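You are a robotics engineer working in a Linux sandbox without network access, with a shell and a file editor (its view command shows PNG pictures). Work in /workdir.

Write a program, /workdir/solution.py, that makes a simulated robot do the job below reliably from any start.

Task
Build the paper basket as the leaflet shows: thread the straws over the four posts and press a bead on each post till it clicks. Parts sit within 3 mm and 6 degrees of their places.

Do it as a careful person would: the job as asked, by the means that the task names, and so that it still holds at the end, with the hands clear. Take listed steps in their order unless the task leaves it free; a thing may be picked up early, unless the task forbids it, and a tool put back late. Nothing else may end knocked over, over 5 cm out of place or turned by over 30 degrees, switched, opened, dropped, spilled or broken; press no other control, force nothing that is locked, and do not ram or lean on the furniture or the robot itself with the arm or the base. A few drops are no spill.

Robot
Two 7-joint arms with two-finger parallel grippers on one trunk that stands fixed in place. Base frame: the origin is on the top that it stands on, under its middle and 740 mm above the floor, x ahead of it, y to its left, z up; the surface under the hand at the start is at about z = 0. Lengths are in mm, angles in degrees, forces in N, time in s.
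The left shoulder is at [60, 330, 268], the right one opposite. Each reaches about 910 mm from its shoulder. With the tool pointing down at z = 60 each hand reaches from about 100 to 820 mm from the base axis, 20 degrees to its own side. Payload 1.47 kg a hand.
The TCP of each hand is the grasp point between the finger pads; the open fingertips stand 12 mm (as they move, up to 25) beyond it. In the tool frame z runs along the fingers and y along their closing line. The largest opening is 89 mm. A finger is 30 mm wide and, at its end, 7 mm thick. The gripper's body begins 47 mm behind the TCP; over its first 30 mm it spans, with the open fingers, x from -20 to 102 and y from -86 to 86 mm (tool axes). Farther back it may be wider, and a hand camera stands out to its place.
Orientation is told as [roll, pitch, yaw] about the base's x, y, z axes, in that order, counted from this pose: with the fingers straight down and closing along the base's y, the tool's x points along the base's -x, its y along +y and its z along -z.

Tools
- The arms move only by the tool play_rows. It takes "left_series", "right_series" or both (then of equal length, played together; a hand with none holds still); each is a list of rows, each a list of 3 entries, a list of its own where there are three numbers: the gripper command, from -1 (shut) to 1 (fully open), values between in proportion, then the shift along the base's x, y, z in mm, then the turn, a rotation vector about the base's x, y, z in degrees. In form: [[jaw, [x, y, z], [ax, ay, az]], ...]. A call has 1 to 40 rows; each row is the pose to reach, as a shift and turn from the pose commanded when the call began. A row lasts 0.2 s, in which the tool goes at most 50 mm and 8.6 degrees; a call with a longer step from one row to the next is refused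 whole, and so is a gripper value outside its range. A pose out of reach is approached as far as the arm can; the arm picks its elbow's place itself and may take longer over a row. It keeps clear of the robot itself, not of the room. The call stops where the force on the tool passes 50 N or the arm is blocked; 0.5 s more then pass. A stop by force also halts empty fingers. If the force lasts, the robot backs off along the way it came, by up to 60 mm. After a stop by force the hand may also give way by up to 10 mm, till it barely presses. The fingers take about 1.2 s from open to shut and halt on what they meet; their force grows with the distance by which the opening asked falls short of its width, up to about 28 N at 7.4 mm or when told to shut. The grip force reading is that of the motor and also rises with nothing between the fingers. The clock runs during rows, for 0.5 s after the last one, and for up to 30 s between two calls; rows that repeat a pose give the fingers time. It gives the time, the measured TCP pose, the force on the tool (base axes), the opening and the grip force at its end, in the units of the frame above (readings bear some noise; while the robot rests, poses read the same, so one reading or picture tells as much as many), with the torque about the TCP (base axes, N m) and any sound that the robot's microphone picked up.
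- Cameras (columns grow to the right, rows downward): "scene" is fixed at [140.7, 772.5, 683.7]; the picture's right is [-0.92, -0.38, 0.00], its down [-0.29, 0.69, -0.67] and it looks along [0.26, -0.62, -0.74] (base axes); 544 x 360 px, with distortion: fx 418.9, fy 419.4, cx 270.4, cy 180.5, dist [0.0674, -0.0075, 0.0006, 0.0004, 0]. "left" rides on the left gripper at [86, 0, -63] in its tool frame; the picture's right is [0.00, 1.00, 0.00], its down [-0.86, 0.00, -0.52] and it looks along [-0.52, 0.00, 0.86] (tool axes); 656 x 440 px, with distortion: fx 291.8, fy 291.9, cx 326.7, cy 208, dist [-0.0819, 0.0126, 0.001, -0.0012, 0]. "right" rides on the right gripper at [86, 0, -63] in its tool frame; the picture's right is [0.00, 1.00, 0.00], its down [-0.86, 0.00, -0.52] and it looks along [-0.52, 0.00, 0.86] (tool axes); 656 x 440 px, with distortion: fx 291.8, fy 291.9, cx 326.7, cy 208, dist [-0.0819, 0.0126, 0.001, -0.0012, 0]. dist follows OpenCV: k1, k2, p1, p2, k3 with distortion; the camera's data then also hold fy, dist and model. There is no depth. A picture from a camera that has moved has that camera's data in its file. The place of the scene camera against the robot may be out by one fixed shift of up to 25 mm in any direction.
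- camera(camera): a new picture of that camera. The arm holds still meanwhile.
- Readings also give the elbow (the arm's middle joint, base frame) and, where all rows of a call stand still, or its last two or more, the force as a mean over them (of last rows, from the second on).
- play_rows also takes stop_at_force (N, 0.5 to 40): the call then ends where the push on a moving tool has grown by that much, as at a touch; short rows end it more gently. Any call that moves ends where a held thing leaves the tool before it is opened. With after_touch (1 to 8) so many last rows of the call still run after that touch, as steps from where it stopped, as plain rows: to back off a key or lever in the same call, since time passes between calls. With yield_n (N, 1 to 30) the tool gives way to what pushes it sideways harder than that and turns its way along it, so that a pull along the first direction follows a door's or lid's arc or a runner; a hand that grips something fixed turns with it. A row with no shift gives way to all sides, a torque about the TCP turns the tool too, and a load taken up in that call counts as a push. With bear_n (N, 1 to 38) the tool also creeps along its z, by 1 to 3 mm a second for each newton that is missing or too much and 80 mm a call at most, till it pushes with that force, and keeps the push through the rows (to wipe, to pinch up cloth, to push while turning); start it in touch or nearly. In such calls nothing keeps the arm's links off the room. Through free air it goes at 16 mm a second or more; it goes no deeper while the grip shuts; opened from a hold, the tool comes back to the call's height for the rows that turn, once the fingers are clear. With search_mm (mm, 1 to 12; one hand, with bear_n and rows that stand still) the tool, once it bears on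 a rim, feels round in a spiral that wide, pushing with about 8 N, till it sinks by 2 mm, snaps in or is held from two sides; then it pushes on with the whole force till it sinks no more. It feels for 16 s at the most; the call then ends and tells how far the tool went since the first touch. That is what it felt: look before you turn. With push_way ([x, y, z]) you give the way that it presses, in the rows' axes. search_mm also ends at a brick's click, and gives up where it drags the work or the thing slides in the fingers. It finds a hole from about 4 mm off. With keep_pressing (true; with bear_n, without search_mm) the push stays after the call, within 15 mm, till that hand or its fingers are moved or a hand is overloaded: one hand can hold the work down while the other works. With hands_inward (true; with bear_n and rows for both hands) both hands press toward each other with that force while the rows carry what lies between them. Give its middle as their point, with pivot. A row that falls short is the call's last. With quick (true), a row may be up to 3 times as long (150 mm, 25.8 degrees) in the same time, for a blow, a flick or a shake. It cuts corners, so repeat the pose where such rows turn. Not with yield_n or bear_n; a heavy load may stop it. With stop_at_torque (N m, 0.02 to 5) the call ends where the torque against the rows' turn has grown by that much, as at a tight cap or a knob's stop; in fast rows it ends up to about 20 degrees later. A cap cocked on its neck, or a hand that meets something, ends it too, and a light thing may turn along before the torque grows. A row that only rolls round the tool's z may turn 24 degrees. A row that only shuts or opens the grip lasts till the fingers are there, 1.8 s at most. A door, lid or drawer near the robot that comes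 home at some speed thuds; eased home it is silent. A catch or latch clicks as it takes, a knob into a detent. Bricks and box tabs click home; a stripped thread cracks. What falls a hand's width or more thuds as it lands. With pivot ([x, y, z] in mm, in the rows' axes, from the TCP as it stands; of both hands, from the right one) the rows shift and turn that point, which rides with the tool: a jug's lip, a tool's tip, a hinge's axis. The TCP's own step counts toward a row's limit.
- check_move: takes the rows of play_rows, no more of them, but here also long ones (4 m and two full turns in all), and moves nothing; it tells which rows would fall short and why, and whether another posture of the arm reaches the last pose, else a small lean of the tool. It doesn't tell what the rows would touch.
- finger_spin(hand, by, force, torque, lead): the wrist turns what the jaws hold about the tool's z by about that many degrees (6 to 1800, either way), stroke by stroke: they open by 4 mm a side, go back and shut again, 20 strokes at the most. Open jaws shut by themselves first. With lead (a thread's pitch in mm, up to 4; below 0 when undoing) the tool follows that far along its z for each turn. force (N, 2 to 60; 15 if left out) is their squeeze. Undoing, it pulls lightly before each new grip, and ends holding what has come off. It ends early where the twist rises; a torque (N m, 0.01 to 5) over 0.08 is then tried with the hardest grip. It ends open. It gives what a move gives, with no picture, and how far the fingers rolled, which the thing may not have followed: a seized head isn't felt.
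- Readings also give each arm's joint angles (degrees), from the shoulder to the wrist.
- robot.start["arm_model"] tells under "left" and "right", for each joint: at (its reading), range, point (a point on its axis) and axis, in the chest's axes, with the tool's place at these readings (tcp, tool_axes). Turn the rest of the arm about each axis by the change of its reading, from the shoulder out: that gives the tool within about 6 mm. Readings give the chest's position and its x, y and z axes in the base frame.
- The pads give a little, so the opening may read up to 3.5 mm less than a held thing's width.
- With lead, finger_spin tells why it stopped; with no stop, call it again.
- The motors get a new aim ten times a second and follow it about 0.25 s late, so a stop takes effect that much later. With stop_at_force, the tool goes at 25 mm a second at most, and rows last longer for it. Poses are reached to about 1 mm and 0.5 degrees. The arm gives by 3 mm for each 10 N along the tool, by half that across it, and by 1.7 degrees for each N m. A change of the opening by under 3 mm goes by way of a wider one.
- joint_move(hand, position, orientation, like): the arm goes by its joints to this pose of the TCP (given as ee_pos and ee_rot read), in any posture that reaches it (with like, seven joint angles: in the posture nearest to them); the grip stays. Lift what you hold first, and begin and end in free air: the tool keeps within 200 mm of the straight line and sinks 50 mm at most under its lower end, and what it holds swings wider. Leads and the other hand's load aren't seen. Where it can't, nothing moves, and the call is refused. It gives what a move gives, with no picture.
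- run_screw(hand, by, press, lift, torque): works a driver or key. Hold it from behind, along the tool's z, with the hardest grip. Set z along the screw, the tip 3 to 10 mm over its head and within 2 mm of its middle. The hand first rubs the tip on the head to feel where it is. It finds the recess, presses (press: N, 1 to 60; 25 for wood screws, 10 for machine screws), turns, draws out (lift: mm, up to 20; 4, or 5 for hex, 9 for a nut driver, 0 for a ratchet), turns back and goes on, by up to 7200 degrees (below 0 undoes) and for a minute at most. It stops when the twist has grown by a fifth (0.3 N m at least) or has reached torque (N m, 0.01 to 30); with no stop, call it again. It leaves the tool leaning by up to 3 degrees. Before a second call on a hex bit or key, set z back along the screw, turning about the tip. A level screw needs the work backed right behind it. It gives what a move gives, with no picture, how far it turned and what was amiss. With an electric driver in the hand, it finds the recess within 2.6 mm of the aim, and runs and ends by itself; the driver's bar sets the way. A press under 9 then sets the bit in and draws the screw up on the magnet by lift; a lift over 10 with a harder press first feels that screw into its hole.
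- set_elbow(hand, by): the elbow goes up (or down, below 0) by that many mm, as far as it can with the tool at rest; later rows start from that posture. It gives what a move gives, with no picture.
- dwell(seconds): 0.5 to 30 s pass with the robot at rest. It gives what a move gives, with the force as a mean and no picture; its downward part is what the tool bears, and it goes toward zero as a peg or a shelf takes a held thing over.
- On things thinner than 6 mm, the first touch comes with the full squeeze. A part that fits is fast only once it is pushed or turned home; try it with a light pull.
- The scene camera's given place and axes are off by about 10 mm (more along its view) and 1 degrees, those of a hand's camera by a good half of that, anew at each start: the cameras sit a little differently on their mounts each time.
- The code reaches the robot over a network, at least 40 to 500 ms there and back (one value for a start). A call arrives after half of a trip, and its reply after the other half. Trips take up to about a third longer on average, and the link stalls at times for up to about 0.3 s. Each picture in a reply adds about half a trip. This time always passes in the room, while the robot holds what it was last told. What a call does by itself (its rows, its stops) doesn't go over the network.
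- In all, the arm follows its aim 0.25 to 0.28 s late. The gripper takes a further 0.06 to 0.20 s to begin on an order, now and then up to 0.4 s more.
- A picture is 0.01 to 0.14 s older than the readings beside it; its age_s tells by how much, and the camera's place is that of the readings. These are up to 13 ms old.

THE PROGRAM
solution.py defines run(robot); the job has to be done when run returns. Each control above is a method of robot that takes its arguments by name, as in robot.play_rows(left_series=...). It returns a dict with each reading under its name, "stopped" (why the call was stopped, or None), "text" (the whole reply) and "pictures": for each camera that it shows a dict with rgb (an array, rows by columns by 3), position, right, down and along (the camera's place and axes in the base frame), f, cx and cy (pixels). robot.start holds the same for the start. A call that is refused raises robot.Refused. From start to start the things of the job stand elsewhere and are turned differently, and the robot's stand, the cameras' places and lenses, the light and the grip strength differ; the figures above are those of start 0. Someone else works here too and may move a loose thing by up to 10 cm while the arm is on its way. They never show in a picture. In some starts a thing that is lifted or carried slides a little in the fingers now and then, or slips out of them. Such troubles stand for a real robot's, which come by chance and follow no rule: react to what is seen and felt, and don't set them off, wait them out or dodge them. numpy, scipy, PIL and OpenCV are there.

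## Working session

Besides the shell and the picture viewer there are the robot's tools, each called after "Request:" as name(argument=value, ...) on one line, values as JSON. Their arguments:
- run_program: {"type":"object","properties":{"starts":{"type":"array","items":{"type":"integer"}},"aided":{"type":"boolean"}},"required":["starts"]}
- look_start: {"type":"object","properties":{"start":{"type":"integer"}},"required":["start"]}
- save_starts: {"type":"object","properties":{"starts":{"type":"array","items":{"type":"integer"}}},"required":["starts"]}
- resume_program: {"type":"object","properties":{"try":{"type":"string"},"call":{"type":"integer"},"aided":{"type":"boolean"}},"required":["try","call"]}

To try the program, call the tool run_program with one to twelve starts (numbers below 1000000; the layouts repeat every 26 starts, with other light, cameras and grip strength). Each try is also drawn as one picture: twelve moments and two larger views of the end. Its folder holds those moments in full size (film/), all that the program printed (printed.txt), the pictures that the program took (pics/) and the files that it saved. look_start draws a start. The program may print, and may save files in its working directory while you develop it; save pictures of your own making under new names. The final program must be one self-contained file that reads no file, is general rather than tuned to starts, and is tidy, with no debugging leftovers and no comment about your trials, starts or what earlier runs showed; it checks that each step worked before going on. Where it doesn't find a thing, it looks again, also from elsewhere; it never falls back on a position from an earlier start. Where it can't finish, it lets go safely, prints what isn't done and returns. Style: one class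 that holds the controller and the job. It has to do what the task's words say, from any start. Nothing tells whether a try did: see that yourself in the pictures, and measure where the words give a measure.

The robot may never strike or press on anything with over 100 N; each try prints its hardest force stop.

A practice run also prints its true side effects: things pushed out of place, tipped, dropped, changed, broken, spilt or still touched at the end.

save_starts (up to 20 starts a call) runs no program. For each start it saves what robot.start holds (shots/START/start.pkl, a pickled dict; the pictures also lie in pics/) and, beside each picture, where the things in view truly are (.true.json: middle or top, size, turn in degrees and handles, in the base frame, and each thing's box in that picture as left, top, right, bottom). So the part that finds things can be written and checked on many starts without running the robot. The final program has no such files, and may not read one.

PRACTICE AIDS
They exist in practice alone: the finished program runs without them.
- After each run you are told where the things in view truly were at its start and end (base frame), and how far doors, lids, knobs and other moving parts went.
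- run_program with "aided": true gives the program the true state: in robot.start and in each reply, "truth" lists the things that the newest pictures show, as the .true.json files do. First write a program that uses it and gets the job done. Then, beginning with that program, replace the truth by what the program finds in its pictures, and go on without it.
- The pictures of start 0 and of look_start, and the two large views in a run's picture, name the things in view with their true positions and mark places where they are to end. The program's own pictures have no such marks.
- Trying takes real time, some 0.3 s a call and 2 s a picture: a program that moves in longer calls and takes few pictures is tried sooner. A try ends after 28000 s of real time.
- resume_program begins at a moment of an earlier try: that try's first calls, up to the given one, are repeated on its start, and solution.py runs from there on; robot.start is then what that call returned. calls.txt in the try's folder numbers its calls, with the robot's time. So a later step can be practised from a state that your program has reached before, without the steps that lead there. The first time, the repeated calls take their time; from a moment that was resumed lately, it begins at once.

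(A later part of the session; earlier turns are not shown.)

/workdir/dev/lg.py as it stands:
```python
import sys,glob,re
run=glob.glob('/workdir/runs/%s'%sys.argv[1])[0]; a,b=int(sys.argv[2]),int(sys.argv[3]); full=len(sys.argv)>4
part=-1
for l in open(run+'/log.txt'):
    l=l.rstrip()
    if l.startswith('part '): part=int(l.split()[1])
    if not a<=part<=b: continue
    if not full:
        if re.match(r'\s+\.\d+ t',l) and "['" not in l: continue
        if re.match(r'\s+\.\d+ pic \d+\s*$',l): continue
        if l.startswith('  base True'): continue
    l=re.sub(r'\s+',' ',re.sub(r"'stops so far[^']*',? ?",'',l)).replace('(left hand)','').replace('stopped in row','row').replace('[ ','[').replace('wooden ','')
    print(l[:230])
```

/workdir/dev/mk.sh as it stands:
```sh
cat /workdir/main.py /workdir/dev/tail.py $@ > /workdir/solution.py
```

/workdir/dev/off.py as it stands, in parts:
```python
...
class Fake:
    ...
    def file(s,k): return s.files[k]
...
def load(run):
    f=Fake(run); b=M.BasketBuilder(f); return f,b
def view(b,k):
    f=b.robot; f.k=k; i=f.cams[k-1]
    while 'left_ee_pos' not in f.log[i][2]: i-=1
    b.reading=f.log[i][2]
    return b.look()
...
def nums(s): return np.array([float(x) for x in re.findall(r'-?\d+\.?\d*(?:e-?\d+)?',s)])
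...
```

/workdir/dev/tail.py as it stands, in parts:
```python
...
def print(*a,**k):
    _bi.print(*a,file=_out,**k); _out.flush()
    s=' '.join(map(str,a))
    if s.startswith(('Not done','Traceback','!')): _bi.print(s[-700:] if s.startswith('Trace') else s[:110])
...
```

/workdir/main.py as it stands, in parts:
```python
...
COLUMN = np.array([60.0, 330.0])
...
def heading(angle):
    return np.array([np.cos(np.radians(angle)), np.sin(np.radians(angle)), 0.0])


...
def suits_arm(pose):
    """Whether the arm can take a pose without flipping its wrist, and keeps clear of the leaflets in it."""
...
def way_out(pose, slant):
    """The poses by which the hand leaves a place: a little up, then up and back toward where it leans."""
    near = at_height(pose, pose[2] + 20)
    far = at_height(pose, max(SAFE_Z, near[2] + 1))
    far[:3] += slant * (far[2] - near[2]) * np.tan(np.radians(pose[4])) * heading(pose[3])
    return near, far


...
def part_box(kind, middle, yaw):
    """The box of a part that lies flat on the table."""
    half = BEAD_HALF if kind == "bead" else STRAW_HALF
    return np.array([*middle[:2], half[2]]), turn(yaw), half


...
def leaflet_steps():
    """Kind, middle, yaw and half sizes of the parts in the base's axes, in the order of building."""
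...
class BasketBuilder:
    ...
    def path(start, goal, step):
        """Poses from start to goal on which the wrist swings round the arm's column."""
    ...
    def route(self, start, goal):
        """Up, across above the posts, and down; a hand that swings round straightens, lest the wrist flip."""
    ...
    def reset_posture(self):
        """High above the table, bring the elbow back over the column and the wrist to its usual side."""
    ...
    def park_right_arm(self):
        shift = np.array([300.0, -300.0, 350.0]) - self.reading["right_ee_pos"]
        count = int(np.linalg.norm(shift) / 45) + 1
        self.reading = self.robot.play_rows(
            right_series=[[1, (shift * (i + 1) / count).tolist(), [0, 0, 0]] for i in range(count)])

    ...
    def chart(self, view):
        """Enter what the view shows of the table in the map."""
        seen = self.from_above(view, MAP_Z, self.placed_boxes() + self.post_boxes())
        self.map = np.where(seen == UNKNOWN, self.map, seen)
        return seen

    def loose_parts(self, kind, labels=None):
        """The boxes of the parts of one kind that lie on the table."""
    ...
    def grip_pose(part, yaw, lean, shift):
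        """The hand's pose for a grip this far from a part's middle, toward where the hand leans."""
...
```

Request:
run_program(starts=[46,48,49,50], aided=true)

```text
start 46: the program ran to its end; ended at 3597 s after 1488 calls; force stops 0; side effects: none; picture: runs/025_start46/film.png
truly, at the start (base frame, mm): basket base middle [339.0, 229.0, 38.0], turned -79.0 degrees; blue straw middle [311.0, 72.0, 6.0], turned -86.0 degrees; blue straw middle [178.0, 292.0, 6.0], turned -80.0 degrees; black straw middle [364.0, 422.0, 6.0], turned -87.0 degrees; black straw middle [178.0, 36.0, 6.0], turned -69.0 degrees; purple straw middle [258.0, 394.0, 6.0], turned -89.0 degrees; purple straw middle [402.0, 46.0, 6.0], turned -95.0 degrees; black straw middle [251.0, 65.0, 6.0], turned -100.0 degrees; black straw middle [295.0, 424.0, 6.0], turned -83.0 degrees; teal straw middle [405.0, 411.0, 6.0], turned -88.0 degrees; teal straw middle [354.0, 69.0, 6.0], turned -83.0 degrees; wooden bead middle [224.0, 340.0, 8.0], turned 13.0 degrees; wooden bead middle [229.0, 267.0, 8.0], turned -6.0 degrees; wooden bead middle [232.0, 205.0, 8.0], turned 1.0 degrees; wooden bead middle [206.0, 153.0, 8.0], turned 2.0 degrees; bearing block middle [473.0, -85.0, 14.0], turned -83.0 degrees
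truly, at the end (base frame, mm): basket base middle [327.0, 229.0, 38.0], turned -82.0 degrees; blue straw middle [376.0, 237.0, 14.0], turned -82.0 degrees; blue straw middle [277.0, 222.0, 14.0], turned -81.0 degrees; black straw middle [320.0, 279.0, 25.0], turned 8.0 degrees; black straw middle [334.0, 180.0, 25.0], turned 8.0 degrees; purple straw middle [376.0, 237.0, 36.0], turned -82.0 degrees; purple straw middle [277.0, 223.0, 36.0], turned -81.0 degrees; black straw middle [320.0, 279.0, 47.0], turned -172.0 degrees; black straw middle [334.0, 181.0, 47.0], turned -172.0 degrees; teal straw middle [278.0, 223.0, 58.0], turned -82.0 degrees; teal straw middle [376.0, 236.0, 58.0], turned -81.0 degrees; wooden bead middle [224.0, 340.0, 8.0], turned 13.0 degrees; wooden bead middle [364.0, 200.0, 16.0], turned -5.0 degrees; wooden bead middle [369.0, 286.0, 71.0], turned 79.0 degrees; wooden bead middle [383.0, 187.0, 71.0], turned -116.0 degrees; leaflet middle [569.0, 194.0, 133.0], turned -93.0 degrees
art 1: dropped
! RAKE blue [355.3 156.9   5.4]
! part 1: the fingers missed a blue part
! RAKE blue [367.1 158.    4.2]
! part 1: the fingers missed a blue part
! RAKE blue [381.4 159.6   4. ]
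! RAKE blue [381.3 159.7   4.1]
! RAKE blue [381.  159.3   3.9]
! RAKE blue [381.3 159.4   3.9]
! RAKE blue [381.  159.4   3.9]
! RAKE blue [381.2 159.5   4.3]
! RAKE blue [381.3 159.5   3.8]
! RAKE blue [380.7 159.4   4.2]
! RAKE blue [381.2 159.4   4. ]
! RAKE blue [381.7 159.4   3.6]
! RAKE blue [373.5 157.    4.5]
! RAKE blue [383.3 159.1   4. ]
! RAKE blue [383.  158.9   4. ]
! RAKE blue [383.  158.9   3.9]
! part 3: DROP [387.6  49.1]
! part 3: dropped
! RAKE black [387.7  45.8   5.5]
! part 3: the fingers missed a black part
! RAKE black [386.   32.4   5.5]
! part 3: the fingers missed a black part
! RAKE purple [401.3  44.2   5.5]
! part 4: the fingers missed a purple part
! RAKE purple [402.9  53.4   5.5]
! part 5: the fingers missed a purple part
! RAKE purple [404.2  62.4   5.5]
! part 5: the fingers missed a purple part
! part 6: DROP [404.5 235.6]
! part 6: dropped
! RAKE black [406.  232.5   5.5]
! part 6: the fingers missed a black part
! RAKE black [405.4 246.5   5.5]
! part 6: the fingers missed a black part
! RAKE black [408.5 232.3   5.5]
! part 7: the fingers missed a black part
! part 10: DROP [287.5 255.5]
! part 10: dropped
! RAKE bead [286.6 238.9  13.4]
! part 10: the fingers missed a bead part
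! part 10: a bead part does not show in its place
! part 12: DROP [357.1 203.2]
! part 12: dropped
! RAKE bead [361.  199.7  14.6]
! part 12: the fingers missed a bead part
! RAKE bead [361.1 199.7  13.3]
! part 12: the fingers missed a bead part
! RAKE bead [361.1 200.   13.9]
! RAKE bead [362.4 199.5  13.5]
! RAKE bead [362.5 199.3  13.9]
! RAKE bead [362.8 199.4  14.2]
! RAKE bead [362.8 199.5  13.7]
! RAKE bead [362.7 199.4  13.1]
! RAKE bead [361.2 198.3  14.4]
! RAKE bead [362.1 198.1  13.7]
! RAKE bead [362.  198.   13.4]
! RAKE bead [362.2 197.9  14.3]
! RAKE bead [363.  197.6  13.5]
! RAKE bead [362.8 197.2  14. ]
! RAKE bead [361.5 196.1  13.9]
! RAKE bead [363.  196.6  14.3]
! RAKE bead [363.3 196.5  13.8]
! RAKE bead [363.8 196.5  13.7]
! RAKE bead [363.7 196.   14.3]
! RAKE bead [364.8 197.   14.2]
! RAKE bead [364.8 196.9  14.1]
! RAKE bead [365.3 196.9  14.2]
! RAKE bead [365.1 198.2  13.9]
! RAKE bead [365.2 198.3  13.5]
! part 12: the fingers missed a bead part
Not done: the fingers missed a bead part. Still to be mounted: bead, bead.

start 48: the program ran to its end; ended at 3248 s after 1381 calls; force stops 0; side effects: none; picture: runs/025_start48/film.png
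truly, at the start (base frame, mm): basket base middle [385.0, 232.0, 38.0], turned -84.0 degrees; blue straw middle [313.0, 34.0, 6.0], turned -93.0 degrees; blue straw middle [261.0, 454.0, 6.0], turned -89.0 degrees; black straw middle [367.0, 415.0, 6.0], turned -99.0 degrees; black straw middle [143.0, 166.0, 6.0], turned -78.0 degrees; purple straw middle [177.0, 397.0, 6.0], turned -59.0 degrees; purple straw middle [422.0, 64.0, 6.0], turned -97.0 degrees; black straw middle [231.0, 81.0, 6.0], turned -115.0 degrees; black straw middle [313.0, 437.0, 6.0], turned -105.0 degrees; teal straw middle [428.0, 403.0, 6.0], turned -98.0 degrees; teal straw middle [372.0, 35.0, 6.0], turned -91.0 degrees; wooden bead middle [263.0, 292.0, 8.0], turned -19.0 degrees; wooden bead middle [257.0, 349.0, 8.0], turned -18.0 degrees; wooden bead middle [218.0, 272.0, 8.0], turned -9.0 degrees; wooden bead middle [201.0, 229.0, 8.0], turned -10.0 degrees; leaflet middle [588.0, 196.0, 133.0], turned -95.0 degrees
truly, at the end (base frame, mm): basket base middle [329.0, 208.0, 38.0], turned -85.0 degrees; blue straw middle [379.0, 212.0, 14.0], turned -85.0 degrees; blue straw middle [280.0, 203.0, 14.0], turned 95.0 degrees; black straw middle [325.0, 257.0, 25.0], turned 5.0 degrees; black straw middle [333.0, 158.0, 25.0], turned 5.0 degrees; purple straw middle [379.0, 212.0, 36.0], turned -85.0 degrees; purple straw middle [280.0, 203.0, 36.0], turned -85.0 degrees; black straw middle [325.0, 257.0, 47.0], turned 5.0 degrees; black straw middle [334.0, 158.0, 47.0], turned -175.0 degrees; teal straw middle [280.0, 203.0, 58.0], turned -85.0 degrees; teal straw middle [379.0, 212.0, 58.0], turned -85.0 degrees; wooden bead middle [365.0, 177.0, 16.0], turned 157.0 degrees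; wooden bead middle [257.0, 349.0, 8.0], turned -18.0 degrees; wooden bead middle [218.0, 272.0, 8.0], turned -9.0 degrees; wooden bead middle [201.0, 229.0, 8.0], turned -10.0 degrees; leaflet middle [608.0, 199.0, 133.0], turned -93.0 degrees
142.6   6.2]
! part 1: the fingers missed a blue part
! RAKE blue [359.  142.2   4.3]
! part 1: the fingers missed a blue part
! RAKE blue [366.8 142.3   4.4]
! RAKE blue [378.  142.9   4.4]
! part 1: a part slipped out of the fingers
! part 1: a blue part is not where it was
! RAKE blue [421.9 145.4   5.5]
! RAKE blue [444.7 141.    5.5]
! part 1: a blue part is not where it was
! part 3: DROP [405.   61.9]
! part 3: dropped
! RAKE black [405.2  61.9   5.5]
! part 3: the fingers missed a black part
! RAKE black [405.5  63.5   5.5]
! part 3: the fingers missed a black part
! RAKE black [404.6  60.2   5.5]
! RAKE purple [417.7  62.5   5.5]
! part 4: the fingers missed a purple part
! RAKE purple [421.3  76.8   5.5]
! part 4: the fingers missed a purple part
! RAKE purple [423.5  90.7   5.5]
! part 5: the fingers missed a purple part
! RAKE purple [424.8 101.    5.5]
! part 5: the fingers missed a purple part
! RAKE purple [425.5 117.8   4.2]
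! RAKE purple [426.5 108.4   5.5]
! RAKE purple [427.1 119.2   5.5]
! RAKE purple [427.4 129.3   3.8]
! part 6: DROP [414.3 219.6]
! part 6: dropped
! RAKE black [412.5 220.1   1. ]
! part 6: the fingers missed a black part
! RAKE black [412.5 219.9   0.8]
! part 6: the fingers missed a black part
! RAKE black [413.  219.    5.5]
! part 7: the fingers missed a black part
! RAKE black [412.5 230.    5.5]
! part 7: the fingers missed a black part
! RAKE black [416.8 214.8   5.5]
! RAKE black [415.5 229.1   5.5]
! part 10: DROP [369.9 180.7]
! part 10: dropped
! RAKE bead [372.3 178.8  12. ]
! part 10: the fingers missed a bead part
! RAKE bead [372.4 178.8  12.1]
! part 10: the fingers missed a bead part
! RAKE bead [372.4 178.8  11.8]
! RAKE bead [370.8 178.8  12.5]
! RAKE bead [371.1 178.8  11.7]
! RAKE bead [370.8 179.   12.5]
! RAKE bead [370.7 178.8  12. ]
! RAKE bead [370.7 178.8  12.4]
! RAKE bead [371.  178.6  11.8]
! RAKE bead [370.1 178.6  12.4]
! RAKE bead [370.5 178.3  11.8]
! RAKE bead [368.7 178.   11.3]
! RAKE bead [368.3 178.3  11.9]
! RAKE bead [368.6 178.   11.1]
! RAKE bead [368.8 176.9  11.9]
! RAKE bead [366.3 176.7  11.2]
! RAKE bead [366.2 176.4  11.9]
! RAKE bead [366.4 176.5  11.3]
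! RAKE bead [366.6 176.7  11.8]
! RAKE bead [366.6 176.8  12.1]
! RAKE bead [366.5 176.   11.6]
! RAKE bead [366.7 176.3  12. ]
! RAKE bead [366.8 175.8  11.8]
! RAKE bead [366.8 175.7  11.5]
! part 10: the fingers missed a bead part
Not done: the fingers missed a bead part. Still to be mounted: bead, bead, bead, bead.

start 49: the program ran to its end; ended at 3437 s after 1358 calls; force stops 0; side effects: none; picture: runs/025_start49/film.png
truly, at the start (base frame, mm): basket base middle [356.0, 241.0, 38.0], turned -104.0 degrees; blue straw middle [318.0, 57.0, 6.0], turned -86.0 degrees; blue straw middle [163.0, 394.0, 6.0], turned -92.0 degrees; black straw middle [364.0, 430.0, 6.0], turned -91.0 degrees; black straw middle [168.0, 102.0, 6.0], turned -103.0 degrees; purple straw middle [234.0, 395.0, 6.0], turned -125.0 degrees; purple straw middle [409.0, 66.0, 6.0], turned -95.0 degrees; black straw middle [247.0, 78.0, 6.0], turned -104.0 degrees; black straw middle [316.0, 419.0, 6.0], turned -86.0 degrees; teal straw middle [430.0, 453.0, 6.0], turned -119.0 degrees; teal straw middle [361.0, 64.0, 6.0], turned -94.0 degrees; wooden bead middle [173.0, 233.0, 8.0], turned 13.0 degrees; wooden bead middle [247.0, 275.0, 8.0], turned 13.0 degrees; wooden bead middle [226.0, 205.0, 8.0], turned -11.0 degrees; wooden bead middle [184.0, 290.0, 8.0], turned 32.0 degrees; bearing block middle [408.0, -90.0, 14.0], turned -96.0 degrees
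truly, at the end (base frame, mm): basket base middle [351.0, 240.0, 38.0], turned -106.0 degrees; blue straw middle [399.0, 227.0, 14.0], turned -105.0 degrees; blue straw middle [303.0, 254.0, 14.0], turned 74.0 degrees; black straw middle [338.0, 192.0, 47.0], turned -16.0 degrees; black straw middle [337.0, 192.0, 25.0], turned -15.0 degrees; purple straw middle [399.0, 226.0, 36.0], turned -106.0 degrees; purple straw middle [303.0, 253.0, 36.0], turned -106.0 degrees; black straw middle [365.0, 288.0, 47.0], turned 164.0 degrees; black straw middle [365.0, 287.0, 25.0], turned 164.0 degrees; teal straw middle [303.0, 253.0, 58.0], turned -105.0 degrees; teal straw middle [399.0, 226.0, 58.0], turned -106.0 degrees; wooden bead middle [173.0, 233.0, 8.0], turned 13.0 degrees; wooden bead middle [247.0, 275.0, 8.0], turned 13.0 degrees; wooden bead middle [376.0, 204.0, 16.0], turned -95.0 degrees; wooden bead middle [184.0, 290.0, 8.0], turned 32.0 degrees; leaflet middle [605.0, 232.0, 133.0], turned -97.0 degrees
 0: the fingers missed a blue part
! part 1: DROP [339.4 170. ]
! part 1: dropped
! RAKE blue [340.8 170.3   6.1]
! part 1: the fingers missed a blue part
! RAKE blue [353.6 166.3   4.1]
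! part 1: the fingers missed a blue part
! RAKE blue [363.3 163.    3.8]
! part 3: DROP [393.7  68.5]
! part 3: dropped
! RAKE black [394.3  66.7   5.5]
! part 3: the fingers missed a black part
! RAKE black [394.6  68.9   5.5]
! part 3: the fingers missed a black part
! RAKE black [394.   66.5   5.5]
! RAKE purple [407.1  69.3   5.5]
! part 4: the fingers missed a purple part
! RAKE purple [410.9  83.5   5.5]
! part 5: the fingers missed a purple part
! RAKE purple [412.5  94.5   5.5]
! part 5: the fingers missed a purple part
! RAKE purple [414.1 129.4   5.4]
! RAKE purple [414.3 129.3   4.6]
! RAKE purple [414.  129.4   5.1]
! RAKE purple [414.2 129.2   5. ]
! RAKE purple [414.4 129.2   5. ]
! RAKE purple [414.3 129.4   4.9]
! part 6: DROP [427.5 223.9]
! part 6: dropped
! RAKE black [426.8 222.    2.3]
! part 6: the fingers missed a black part
! RAKE black [426.5 222.3   2. ]
! part 6: the fingers missed a black part
! RAKE black [426.6 223.9   5.5]
! part 7: the fingers missed a black part
! RAKE black [426.4 221.9   5.5]
! part 7: the fingers missed a black part
! RAKE black [429.2 230.9   5.5]
! RAKE black [427.6 219.5   5.5]
! RAKE black [431.3 232.5   5.5]
! RAKE black [429.4 220.2   5.5]
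! RAKE black [427.1 207.7   5.5]
! RAKE black [429.6 214.6   5.5]
! part 10: DROP [373.5 202.1]
! part 10: dropped
! RAKE bead [376.7 202.6  10.1]
! part 10: the fingers missed a bead part
! RAKE bead [376.5 203.   10.7]
! part 10: the fingers missed a bead part
! RAKE bead [376.4 202.8  11. ]
! RAKE bead [376.7 202.6  11.1]
! RAKE bead [377.  202.9  11. ]
! RAKE bead [376.6 202.7  10.8]
! RAKE bead [374.9 203.   10.7]
! RAKE bead [374.8 203.3  11.5]
! RAKE bead [375.  203.   10.9]
! RAKE bead [374.8 202.7  11. ]
! RAKE bead [375.  202.6  10.4]
! RAKE bead [375.1 203.   10.8]
! RAKE bead [374.6 203.6  10.2]
! RAKE bead [374.4 203.2  10.6]
! RAKE bead [374.7 203.3  10.7]
! RAKE bead [374.7 202.8  10.2]
! RAKE bead [374.6 202.5  10.3]
! RAKE bead [374.7 203.   10.5]
! RAKE bead [374.6 203.2  10.8]
! RAKE bead [374.7 202.7   9.8]
! RAKE bead [374.5 202.9  11. ]
! RAKE bead [374.5 202.8  10.5]
! RAKE bead [375.8 202.2  10.6]
! RAKE bead [376.3 202.4  11. ]
! part 10: the fingers missed a bead part
Not done: the fingers missed a bead part. Still to be mounted: bead, bead, bead, bead.

start 50: the program ran to its end; ended at 1216 s after 875 calls; force stops 0; side effects: none; picture: runs/025_start50/film.png
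truly, at the start (base frame, mm): basket base middle [335.0, 232.0, 38.0], turned -80.0 degrees; blue straw middle [330.0, 70.0, 6.0], turned -90.0 degrees; blue straw middle [185.0, 344.0, 6.0], turned -94.0 degrees; black straw middle [362.0, 412.0, 6.0], turned -86.0 degrees; black straw middle [118.0, 157.0, 6.0], turned -121.0 degrees; purple straw middle [238.0, 477.0, 6.0], turned -99.0 degrees; purple straw middle [412.0, 61.0, 6.0], turned -88.0 degrees; black straw middle [275.0, 49.0, 6.0], turned -69.0 degrees; black straw middle [282.0, 430.0, 6.0], turned -89.0 degrees; teal straw middle [421.0, 456.0, 6.0], turned -111.0 degrees; teal straw middle [364.0, 68.0, 6.0], turned -91.0 degrees; wooden bead middle [229.0, 330.0, 8.0], turned -10.0 degrees; wooden bead middle [271.0, 337.0, 8.0], turned -13.0 degrees; wooden bead middle [218.0, 234.0, 8.0], turned -21.0 degrees; wooden bead middle [211.0, 157.0, 8.0], turned 18.0 degrees; bearing block middle [473.0, -85.0, 14.0], turned -83.0 degrees
truly, at the end (base frame, mm): basket base middle [335.0, 232.0, 38.0], turned -79.0 degrees; blue straw middle [384.0, 241.0, 14.0], turned -79.0 degrees; blue straw middle [129.0, 355.0, 6.0], turned -106.0 degrees; black straw middle [362.0, 412.0, 6.0], turned -86.0 degrees; black straw middle [118.0, 157.0, 6.0], turned -121.0 degrees; purple straw middle [238.0, 477.0, 6.0], turned -99.0 degrees; purple straw middle [412.0, 61.0, 6.0], turned -88.0 degrees; black straw middle [275.0, 49.0, 6.0], turned -69.0 degrees; black straw middle [282.0, 430.0, 6.0], turned -89.0 degrees; teal straw middle [421.0, 456.0, 6.0], turned -111.0 degrees; teal straw middle [364.0, 68.0, 6.0], turned -91.0 degrees; wooden bead middle [229.0, 330.0, 8.0], turned -10.0 degrees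; wooden bead middle [271.0, 337.0, 8.0], turned -13.0 degrees; wooden bead middle [218.0, 234.0, 8.0], turned -21.0 degrees; wooden bead middle [211.0, 157.0, 8.0], turned 18.0 degrees; leaflet middle [584.0, 251.0, 133.0], turned -92.0 degrees
! part 1: the fingers missed a blue part
! part 1: a blue part lies out of reach
! part 1: a blue part is not where it was
! part 1: a blue part is not where it was
! part 1: a blue part lies out of reach
! part 1: a blue part lies out of reach
Not done: a blue part lies out of reach. Still to be mounted: blue, black, black, purple, purple, black, black
```

```bash
cd /workdir; python3 dev/lg.py 025_start50 1 1 f | grep -v "pic [0-9]*$" | cut -c1-210 | awk '/check|fall short|row/ && n++>6 {next} {print}' | head -60; python3 - <<'EOF'
import pickle
L=pickle.load(open('/workdir/runs/025_start50/log.pkl','rb'))
n=0
for i,(c,kw,r) in enumerate(L):
    if c=='check_move' and 'short' in r['text']:
        n+=1
        if n in(1,2,3,9,30): print(i,len(kw['left_series']),r['text'][:700],'\n')
EOF
```

```text
part 1
 .29 t64 [194.6, 485.3, 117.9] [0.0, 49.9, 85.7] Fz 0.6 op 25.6
 base True [334. 231.9 -79.6] 220/236
 take blue [184.3 342.4 5.5] 86.2 grip [188.3 401.8 29.6 -273.8 50. 0. ] shift 50 op 26.0 slant 1 cost 57.9
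 .31 t72 [189.0, 402.4, 28.8] [0.0, 50.0, 86.2] Fz 0.5 op 25.6 force=4
 .32 t73 [189.0, 402.4, 28.8] [0.0, 49.9, 86.2] Fz -0.5 op 0.2
 .33 t75 [189.0, 402.4, 28.8] [0.0, 49.9, 86.2] Fz 0.5 op 26.1
 .34 t76 [193.4, 488.5, 119.4] [0.0, 49.8, 86.3] Fz 0.4 op 26.1
! part 1: the fingers missed a blue part
 .35 t78 [195.4, 487.2, 169.8] [-0.1, 49.7, 86.2] Fz -0.3 op 26.1
 .36 t83 [333.6, 231.2, 189.7] [0.4, 14.9, -109.8] Fz -1.1 op 26.1
 .37 pic 11 ['blue straw [129. 355. 6.] y-106.0 t0']
 base True [335.3 231.4 -79.4] 293/294
 .38 t88 [328.6, 244.3, 170.2] [0.2, 0.0, -59.6] Fz 0.3 op 26.1
 .40 t92 [344.7, 241.9, 170.0] [-0.1, -0.1, -129.6] Fz -0.3 op 26.1
 .42 t95 [349.5, 226.1, 170.8] [-0.1, -0.2, 160.0] Fz 0.7 op 26.1
 .44 t99 [335.5, 216.3, 170.0] [0.0, -0.1, 90.3] Fz 0.2 op 26.1
 .46 t102 [321.3, 226.9, 169.4] [0.0, -0.2, 20.0] Fz 0.1 op 26.1
 stray None
 .48 t111 [289.4, 429.2, 219.9] [0.2, -0.1, -90.3] Fz 0.2 op 26.1
 .50 t114 [290.2, 89.8, 221.1] [0.2, 0.0, -89.9] Fz 0.5 op 26.1
 .52 t118 [289.5, 431.4, 220.2] [0.2, -0.2, -89.8] Fz -0.2 op 26.1
 .54 t122 [288.4, 89.2, 220.8] [0.2, -0.1, -89.9] Fz -0.5 op 26.1
 .56 left hand would fall short: row 30, 31 (row 30: the arm would meet the robot's body; short by 28.0 m
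 .57 left hand would fall short: row 31 (row 31: the arm would meet the robot's body; short by 19.0 mm an
 .58 left hand would fall short: row 27, 28, 29, 30, 31 (row 27: the arm would meet the robot's body; sho
 .59 left hand would fall short: row 29, 30 (row 29: the arm would meet the robot's body; short by 7.0 mm
 .60 left hand would fall short: row 29, 30, 31 (row 29: the arm would meet the robot's body; short by 21
 .61 left hand would fall short: row 27, 28, 29, 30, 31 (row 27: the arm would meet the robot's body; sho
 posture [-38.7, -73.4, 57.7, 138.0, 54.9, 97.3, 86.3]
 .62 t125 [288.6, 89.6, 220.9] [0.2, -0.1, -89.8] Fz 0.3 op 26.1
 .63 t128 [330.7, 328.9, 299.9] [0.5, -0.1, 179.9] Fz 0.7 op 26.1
 .64 t130 [330.2, 330.4, 300.2] [-0.1, 0.0, -179.9] Fz -0.1 op 26.1 hand=left ition=[330.0, 330.0, 300.0] ation=[0, 0, 180]
 posture now [3.5, -41.8, -2.5, 140.4, -1.8, 81.4, 2.0]
 .65 left hand would fall short: row 20, 21 (row 20: the arm would meet the robot's body; short by 28.0 m
! part 1: a blue part lies out of reach
 .71 t132 [330.1, 330.2, 300.5] [-0.1, 0.0, -179.9] Fz 0.5 op 26.1
 .72 t135 [334.8, 231.3, 189.3] [-0.2, 15.1, -109.8] Fz -0.7 op 26.1
 base True [335.3 231.7 -79.4] 290/292
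 .74 t140 [327.2, 244.2, 170.1] [0.1, 0.1, -59.7] Fz -0.7 op 26.1
 .76 t144 [345.5, 242.8, 169.5] [-0.1, 0.1, -129.7] Fz -1.2 op 26.1
 .78 t147 [349.3, 226.9, 169.7] [0.1, -0.1, 160.4] Fz 0.0 op 26.1
 .80 t151 [334.9, 216.1, 169.4] [0.2, 0.3, 90.4] Fz -0.4 op 26.1
 .82 t154 [320.5, 226.9, 170.4] [-0.1, 0.1, 20.2] Fz 0.8 op 26.1
 stray None
 .84 t163 [290.3, 430.1, 220.0] [0.1, 0.0, -90.1] Fz 0.1 op 26.1
 .86 t167 [288.9, 92.2, 221.5] [0.1, 0.0, -90.1] Fz -0.6 op 26.1
 .88 t170 [289.5, 429.7, 219.9] [0.2, 0.0, -90.1] Fz 0.1 op 26.1
 .90 t174 [288.8, 90.1, 219.1] [0.2, 0.1, -90.2] Fz -0.4 op 26.1
 .94 t182 [157.2, 451.5, 120.2] [-0.3, 35.1, 74.9] Fz 0.7 op 26.1
 base True [334.8 232.1 -79.4] 139/141
! part 1: a blue part is not where it was
 .96 t184 [157.0, 452.7, 168.8] [0.1, 34.9, 74.8] Fz -0.4 op 26.1
 .97 t190 [335.5, 231.1, 189.5] [0.3, 15.1, -109.6] Fz 0.0 op 26.1
 base True [335.1 231.5 -79.4] 291/293
 .99 t195 [327.5, 244.3, 169.9] [0.2, 0.1, -59.8] Fz -0.4 op 26.1
 .101 t198 [344.1, 242.0, 170.5] [0.0, -0.1, -129.9] Fz -0.5 op 26.1
 .103 t202 [349.1, 226.5, 170.1] [0.1, -0.1, 160.0] Fz 0.0 op 26.1
 .105 t205 [334.8, 216.8, 170.0] [-0.2, -0.1, 90.2] Fz -0.2 op 26.1
 .107 t209 [321.5, 226.6, 170.0] [0.0, -0.2, 20.3] Fz 0.5 op 26.1
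56 31 left hand would fall short: row 30, 31 (row 30: the arm would meet the robot's body; short by 28.0 mm and 0.0 degrees; no clear posture reaches the last pose from here) 

57 31 left hand would fall short: row 31 (row 31: the arm would meet the robot's body; short by 19.0 mm and 0.0 degrees; no clear posture reaches the last pose from here; it does with the tool turned by [-13.0, -6.0, 6.0] degrees about the base axes) 

58 31 left hand would fall short: row 27, 28, 29, 30, 31 (row 27: the arm would meet the robot's body; short by 12.0 mm and 3.0 degrees; no clear posture reaches the last pose from here) 

67 20 left hand would fall short: row 16, 17, 18, 19, 20 (row 16: the arm would meet the robot's body; short by 13.0 mm and 3.0 degrees; no clear posture reaches the last pose from here) 

152 31 left hand would fall short: row 31 (row 31: the arm would meet the robot's body; short by 18.0 mm and 0.0 degrees; no clear posture reaches the last pose from here; it does with the tool turned by [-12.0, -6.0, 6.0] degrees about the base axes) 
Traceback (most recent call last):
  File "/workdir/dev/lg.py", line 13, in <module>
    print(l[:230])
    ~~~~~^^^^^^^^^
BrokenPipeError: [Errno 32] Broken pipe
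```

View /workdir/runs/025_start50/film.png

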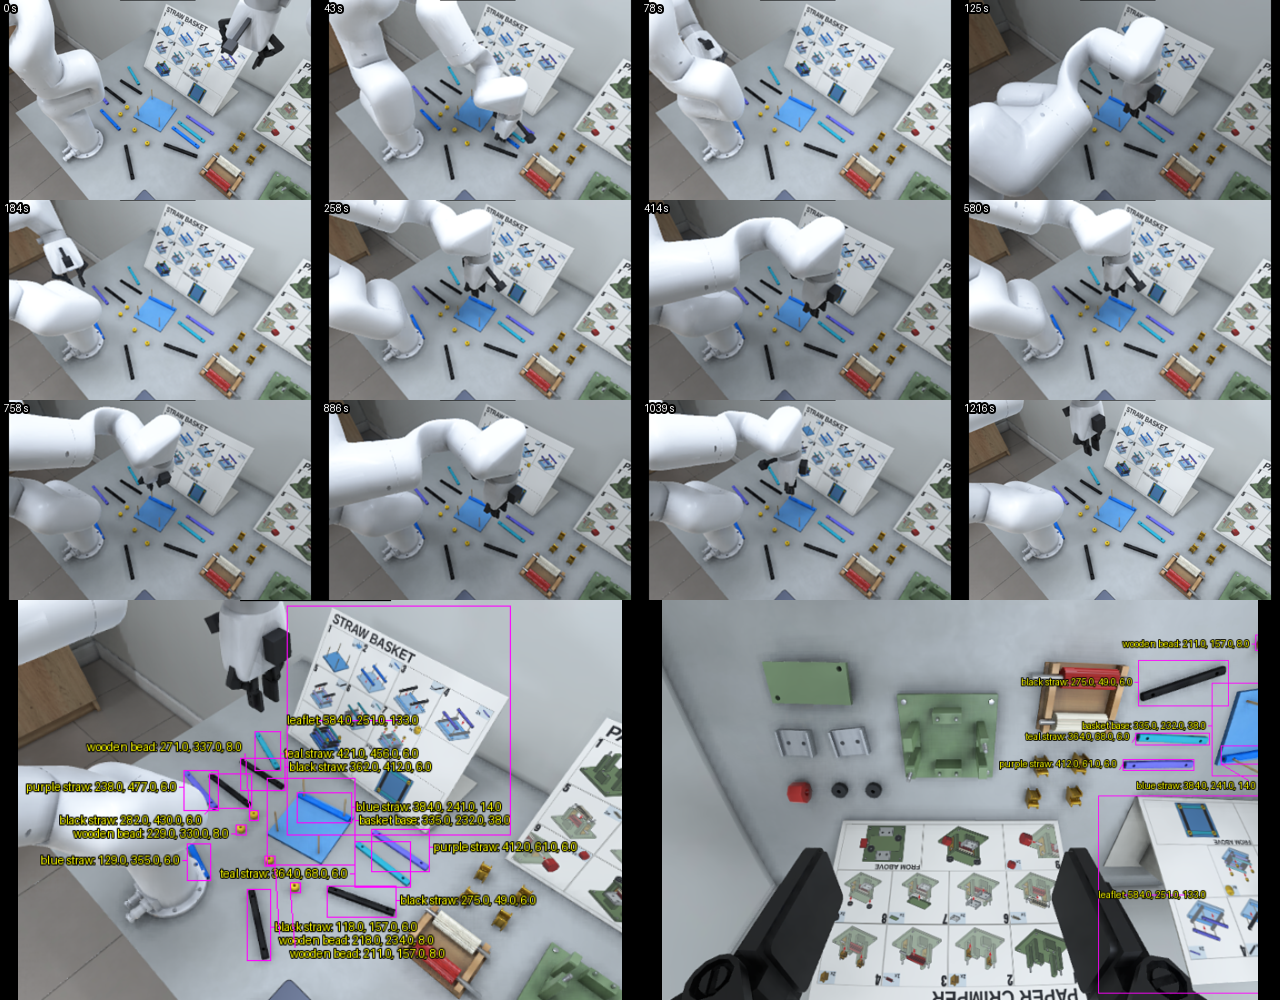

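```bash
cd /workdir; grep -n "^      .9[1-5] " runs/025_start50/log.txt | cut -c1-200; grep -c "not where" runs/025_start50/log.txt; grep -B4 "not where" runs/025_start50/log.txt | grep " t[0-9]" | cut -c1-120; ls runs/025_start50/pics | head -40 | tr '\n' ' '; cat dev/off.py | head -60
```

```text
107:      .91 pic 30 
108:      .92 left hand would fall short: row 30, 31 (row 30: the arm would meet the robot's body; short by 26.0 m
109:      .94 t182 [157.2, 451.5, 120.2] [-0.3, 35.1, 74.9] Fz 0.7 op 26.1 
110:      .95 pic 31 
4
      .94 t182 [157.2, 451.5, 120.2] [-0.3, 35.1, 74.9] Fz 0.7 op 26.1 
      .127 t234 [156.2, 451.4, 119.4] [0.0, 35.2, 75.2] Fz 0.4 op 26.1 
      .200 t331 [156.5, 450.9, 120.1] [-0.3, 34.8, 75.2] Fz 0.2 op 26.1 
      .493 t705 [156.0, 450.7, 118.8] [-0.1, 35.3, 75.2] Fz 0.0 op 26.1 
000_left.json 000_left.png 000_right.json 000_right.png 000_scene.json 000_scene.png 004_left.json 004_left.png 007_left.json 007_left.png 009_left.json 009_left.png 012_left.json 012_left.png 014_left.json 014_left.png 017_left.json 017_left.png 021_left.json 021_left.png 028_left.json 028_left.png 036_left.json 036_left.png 040_left.json 040_left.png 050_left.json 050_left.png 052_left.json 052_left.png 055_left.json 055_left.png 057_left.json 057_left.png 060_left.json 060_left.png 062_left.json 062_left.png 065_left.json 065_left.png """offline replay helpers"""
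import pickle,glob,sys,importlib,cv2,numpy as np
sys.path.insert(0,'/workdir')
import main as M
np.set_printoptions(suppress=True,linewidth=200,precision=2)
class Fake:
    def __init__(s,run):
        s.log=pickle.load(open(run+'/log.pkl','rb')); s.files=sorted(glob.glob(run+'/pics/*_left.png'),key=lambda f:int(f.split('/')[-1].split('_')[0]))
        s.cams=[i for i,e in enumerate(s.log) if e[0]=='camera' and e[1].get('camera')=='left']
        s.start=s.log[0][2]; s.Refused=Exception
    def file(s,k): return s.files[k]
    def camera(s,camera):
        rep=dict(s.log[s.cams[s.k-1]][2]); p=dict(rep['pictures']['left']); p['rgb']=cv2.imread(s.file(s.k))[...,::-1].copy()
        return {'pictures':{'left':p}}
def load(run):
    f=Fake(run); b=M.BasketBuilder(f); return f,b
def view(b,k):
    f=b.robot; f.k=k; i=f.cams[k-1]
    while 'left_ee_pos' not in f.log[i][2]: i-=1
    b.reading=f.log[i][2]
    return b.look()
def draw(b,v,pts,box=None,sc=5,extra=None,gamma=0.7):
    im=(np.clip(v.image*0.6,0,1)**gamma*255).astype(np.uint8)[...,::-1]
    px=b.project(v,pts)
    if box is None:
        c=px.mean(0).astype(int); box=(c[0]-45,c[1]-45,c[0]+45,c[1]+45)
    x0,y0,x1,y1=box
    im=cv2.copyMakeBorder(im,100,100,100,100,0)
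    c=cv2.resize(im[y0+100:y1+100,x0+100:x1+100],None,fx=sc,fy=sc,interpolation=cv2.INTER_CUBIC)
    for P,col in ((px,(0,0,255)),(extra,(0,255,0))):
        if P is None: continue
        for p in P: cv2.circle(c,tuple(((p-[x0,y0]+0.5)*sc-0.5).round().astype(int).tolist()),1,col,-1)
    return c[::-1,::-1].copy()
import re
from types import SimpleNamespace
def nums(s): return np.array([float(x) for x in re.findall(r'-?\d+\.?\d*(?:e-?\d+)?',s)])
def hovers(run,parts=range(14)):
    """yield builder, view, record for each in-hand picture of an aided run"""
    f,b=load(run); part=0; k=None; recs=[]
    for l in open(logfile(run)):
        if l.startswith('calibration'): cal=nums(l.split(']')[0])
        elif l.startswith('part '): part=int(l.split()[1])
        elif re.match(r'\s+\.\d+ pic',l): k=int(l.split()[2])
        elif l.startswith('  in hand'): recs.append((part,k,nums(l.split(']')[0])))
    b.mount_error=cal[3:]
    for part,k,guess in recs:
        if part not in parts: continue
        b.held=None; v=view(b,k); T=f.log[f.cams[k-1]][2]['truth']
        tb=[t for t in T if t['name']=='basket base']
        if not tb: continue
        base=np.array([*tb[0]['centre'][:2],tb[0]['yaw']],float)
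        H=[((np.array(t['centre'])-v.pose[:3])@v.axes,t) for t in T]
        h,t=min(H,key=lambda a:np.linalg.norm(a[0]-[0,0,20]))
        kind='bead' if part>=10 else M.LAYERS[part//2]
        b.base=base; b.placed=[placed(b,i) for i in range(part)]
        b.held=SimpleNamespace(kind=kind,place=np.r_[guess[:3],0,0],half=M.BEAD_HALF if part>=10 else M.STRAW_HALF,width=13,felt=False)
        v.hand.append(b.held_box(v.pose,1.0))
        yield b,v,SimpleNamespace(run=run[-10:],part=part,k=k,kind=kind,guess=guess,true=h,base=base,thing=t)
def placed(b,i): return M.leaflet_steps()[i]
def show(b,v,sc=2,gamma=0.7,box=None):
```

```bash
cd /workdir; cat > dev/moves.py <<'EOF'
# things that jumped without the robot having held them
import pickle,glob,numpy as np,sys
seen=set()
for d in sorted(glob.glob('/workdir/runs/0*_start*')):
    try: L=pickle.load(open(d+'/log.pkl','rb'))
    except Exception: continue
    txt=open(d+'/log.txt').read().split('\n')
    for i,l in enumerate(txt):
        if ('fingers missed' in l or 'not where it was' in l):
            pre=txt[:i]
            if any('DROP' in p or 'slipped' in p for p in pre[-150:]): break
            tk=[p for p in pre if p.startswith('  take')]
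            nxt=[p for p in txt[i:] if p.startswith('  take')]
            print(d[-11:],l[2:40],'|',tk[-1][7:40] if tk else '','->',nxt[0][7:40] if nxt else '')
            break
EOF
python3 dev/moves.py; ls runs | wc -l
```

```text
/015_start8 part 1: the fingers missed a blue part | blue [272.6 400.2   5.5] 96.4 gri -> blue [247.3 347.5   5.5] 95.5 gri
016_start21 part 0: a bead part is not where it wa | bead [233.6 114.4   7.5] 0.0 grip -> 
017_start13 part 2: the fingers missed a black par | black [456.  338.4   5.5] 86.1 gr -> black [438.9 374.    5.5] 85.9 gr
019_start32 part 1: the fingers missed a blue part | blue [273.2 405.2   5.5] 84.3 gri -> blue [252.4 475.8   5.5] 82.6 gri
019_start37 part 4: the fingers missed a purple pa | purple [398.6  49.    5.5] 89.6 g -> purple [462.6  84.    5.5] 90.8 g
019_start38 part 12: the fingers missed a bead par | bead [185.2 309.2   7.5] 0.0 grip -> bead [190.4 205.7   7.5] 0.0 grip
019_start39 part 2: the base is not where it was | blue [297.5 496.2   5.5] 72.9 gri -> 
020_start40 part 4: the fingers missed a purple pa | purple [407.8  79.2   5.5] 102.1  -> purple [416.1   7.1   5.5] 100.7 
020_start44 part 0: the fingers missed a blue part | blue [307.7  63.    5.5] 86.5 gri -> blue [342.6  89.7   5.5] 82.9 gri
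022_start46 part 1: the fingers missed a blue part | blue [178.5 293.2   5.5] 99.3 gri -> blue [170.9 389.5   5.5] 98.9 gri
023_start49 part 0: the fingers missed a blue part | blue [318.7  57.9   5.5] 93.5 gri -> blue [298.1 110.9   5.5] 93.5 gri
024_start50 part 1: the fingers missed a blue part | blue [185.  342.5   5.5] 86.0 gri -> blue [161.8 393.5   5.5] 88.0 gri
025_start49 part 0: the fingers missed a blue part | blue [318.7  58.    5.5] 93.7 gri -> blue [293.9 102.8   5.5] 93.8 gri
025_start50 part 1: the fingers missed a blue part | blue [184.3 342.4   5.5] 86.2 gri -> 
61
```

```bash
cd /workdir; cat > dev/t30.py <<'EOF'
from off import *
f,b=load('/workdir/runs/025_start50')
cal=[nums(l.split(']')[0]) for l in open('/workdir/runs/025_start50/log.txt') if l.startswith('calibration')][0]
b.base,b.mount_error=cal[:3],cal[3:]; b.placed=M.leaflet_steps()[:1]
PAL=np.array([[0,0,0],[170,170,170],[230,170,90],[90,140,190],[255,0,255],[255,60,0],[50,50,50],[200,60,120],[180,180,0],[0,220,240]],np.uint8)
rows=[]
for k in (17,29,31):
    v=view(b,k); seen=b.chart(v)
    im=cv2.imread(f.file(k)); m=PAL[seen][40:300,330:640][::-1,::-1]
    rows.append(np.hstack([im,cv2.resize(m,(525,440),interpolation=cv2.INTER_NEAREST)]))
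    print(k,v.pose,b.loose_parts('blue',seen))
cv2.imwrite('/tmp/a.png',np.vstack(rows))
EOF
cd dev; python3 t30.py | cut -c1-200
```

```text
17 [289.4 429.2 219.9 -90.3  -0.1   0.2] []
29 [289.5 429.7 219.9 -90.1   0.    0.2] [(array([130.72, 355.12,   5.5 ]), array([[ 0.26, -0.97,  0.  ],
       [ 0.97,  0.26,  0.  ],
       [ 0.  ,  0.  ,  1.  ]]), array([64. ,  6.5,  5.5]))]
31 [157.2 451.5 120.2  74.9  35.1  -0.3] []
```

View /tmp/a.png

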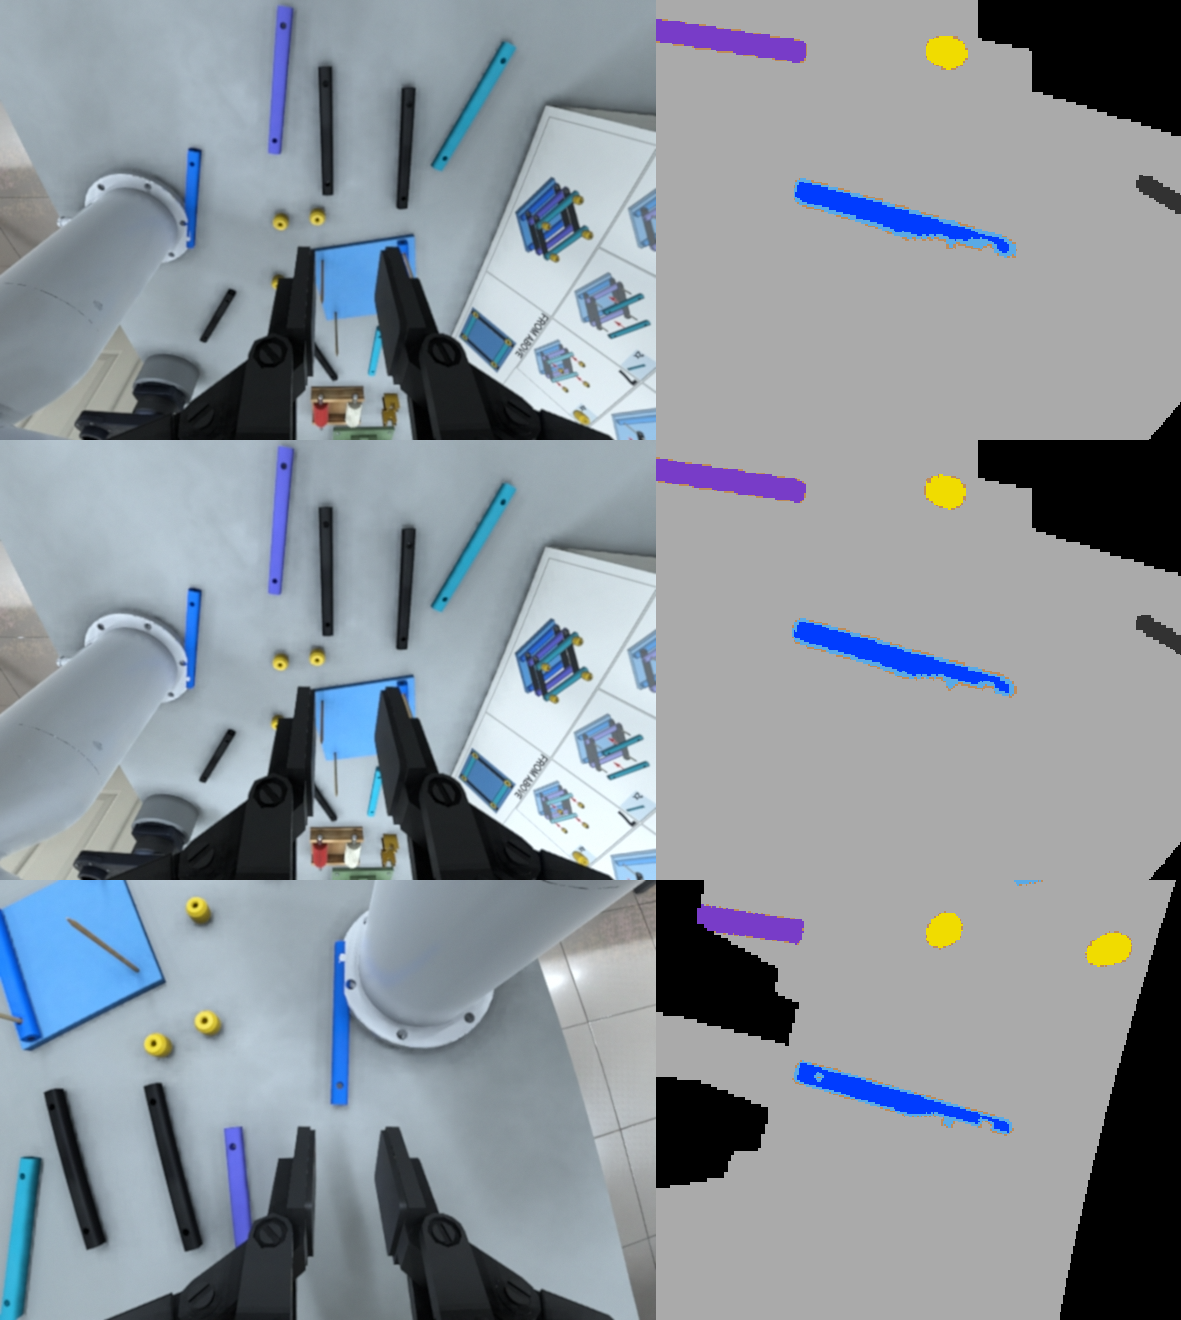

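```bash
cd /workdir; cat > dev/x6.py <<'EOF'
# which grips near the column does the arm reach?
def _main(rec):
    b=BasketBuilder(rec); b.park_right_arm(); b.opening=26.0; b.reset_posture()
    def ok(part,yaw,lean,shift,roll=0):
        pose=b.grip_pose(part,yaw,lean,shift); pose[5]=roll
        s=suits_arm(pose)
        near,far=way_out(pose,1)
        poses=b.route(b.aim,far); poses=poses[::len(poses)//30+1]+[far]+b.path(far,near,45.0)+[pose]
        t=rec.r.check_move(left_series=b.rows(poses))['text']
        import re
        m=re.findall(r'short by ([\d.]+)',t)
        return ('%s%s%-3s'%('' if s else '~','B' if 'body' in t else 'r',int(float(m[0]))) if m else ('' if s else '~')+'ok').ljust(6)
    for bearing,r in ((0,62),(-45,62),(20,62),(0,80)):
        for side in (1,-1):
            part=part_box('blue',COLUMN+r*heading(bearing)[:2],bearing+90*side)
            for shift in (50,58):
                _bi.print('straw',bearing,r,side,shift,*['|%d '%lean+' '.join(ok(part,bearing+90*side,lean,shift,roll) for roll in (0,10*side)) for lean in (35,50,62)])
    for bearing in (0,-50):
      for r in (65,80,95):
        part=part_box('bead',COLUMN+r*heading(bearing)[:2],0)
        _bi.print('bead',bearing,r,*['|%d '%lean+' '.join(ok(part,bearing+off,lean,sh) for off,sh in ((0,0),(0,9),(45,0))) for lean in (35,50,62)])
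EOF
sh dev/mk.sh dev/x6.py
```

```text
(no output)
```

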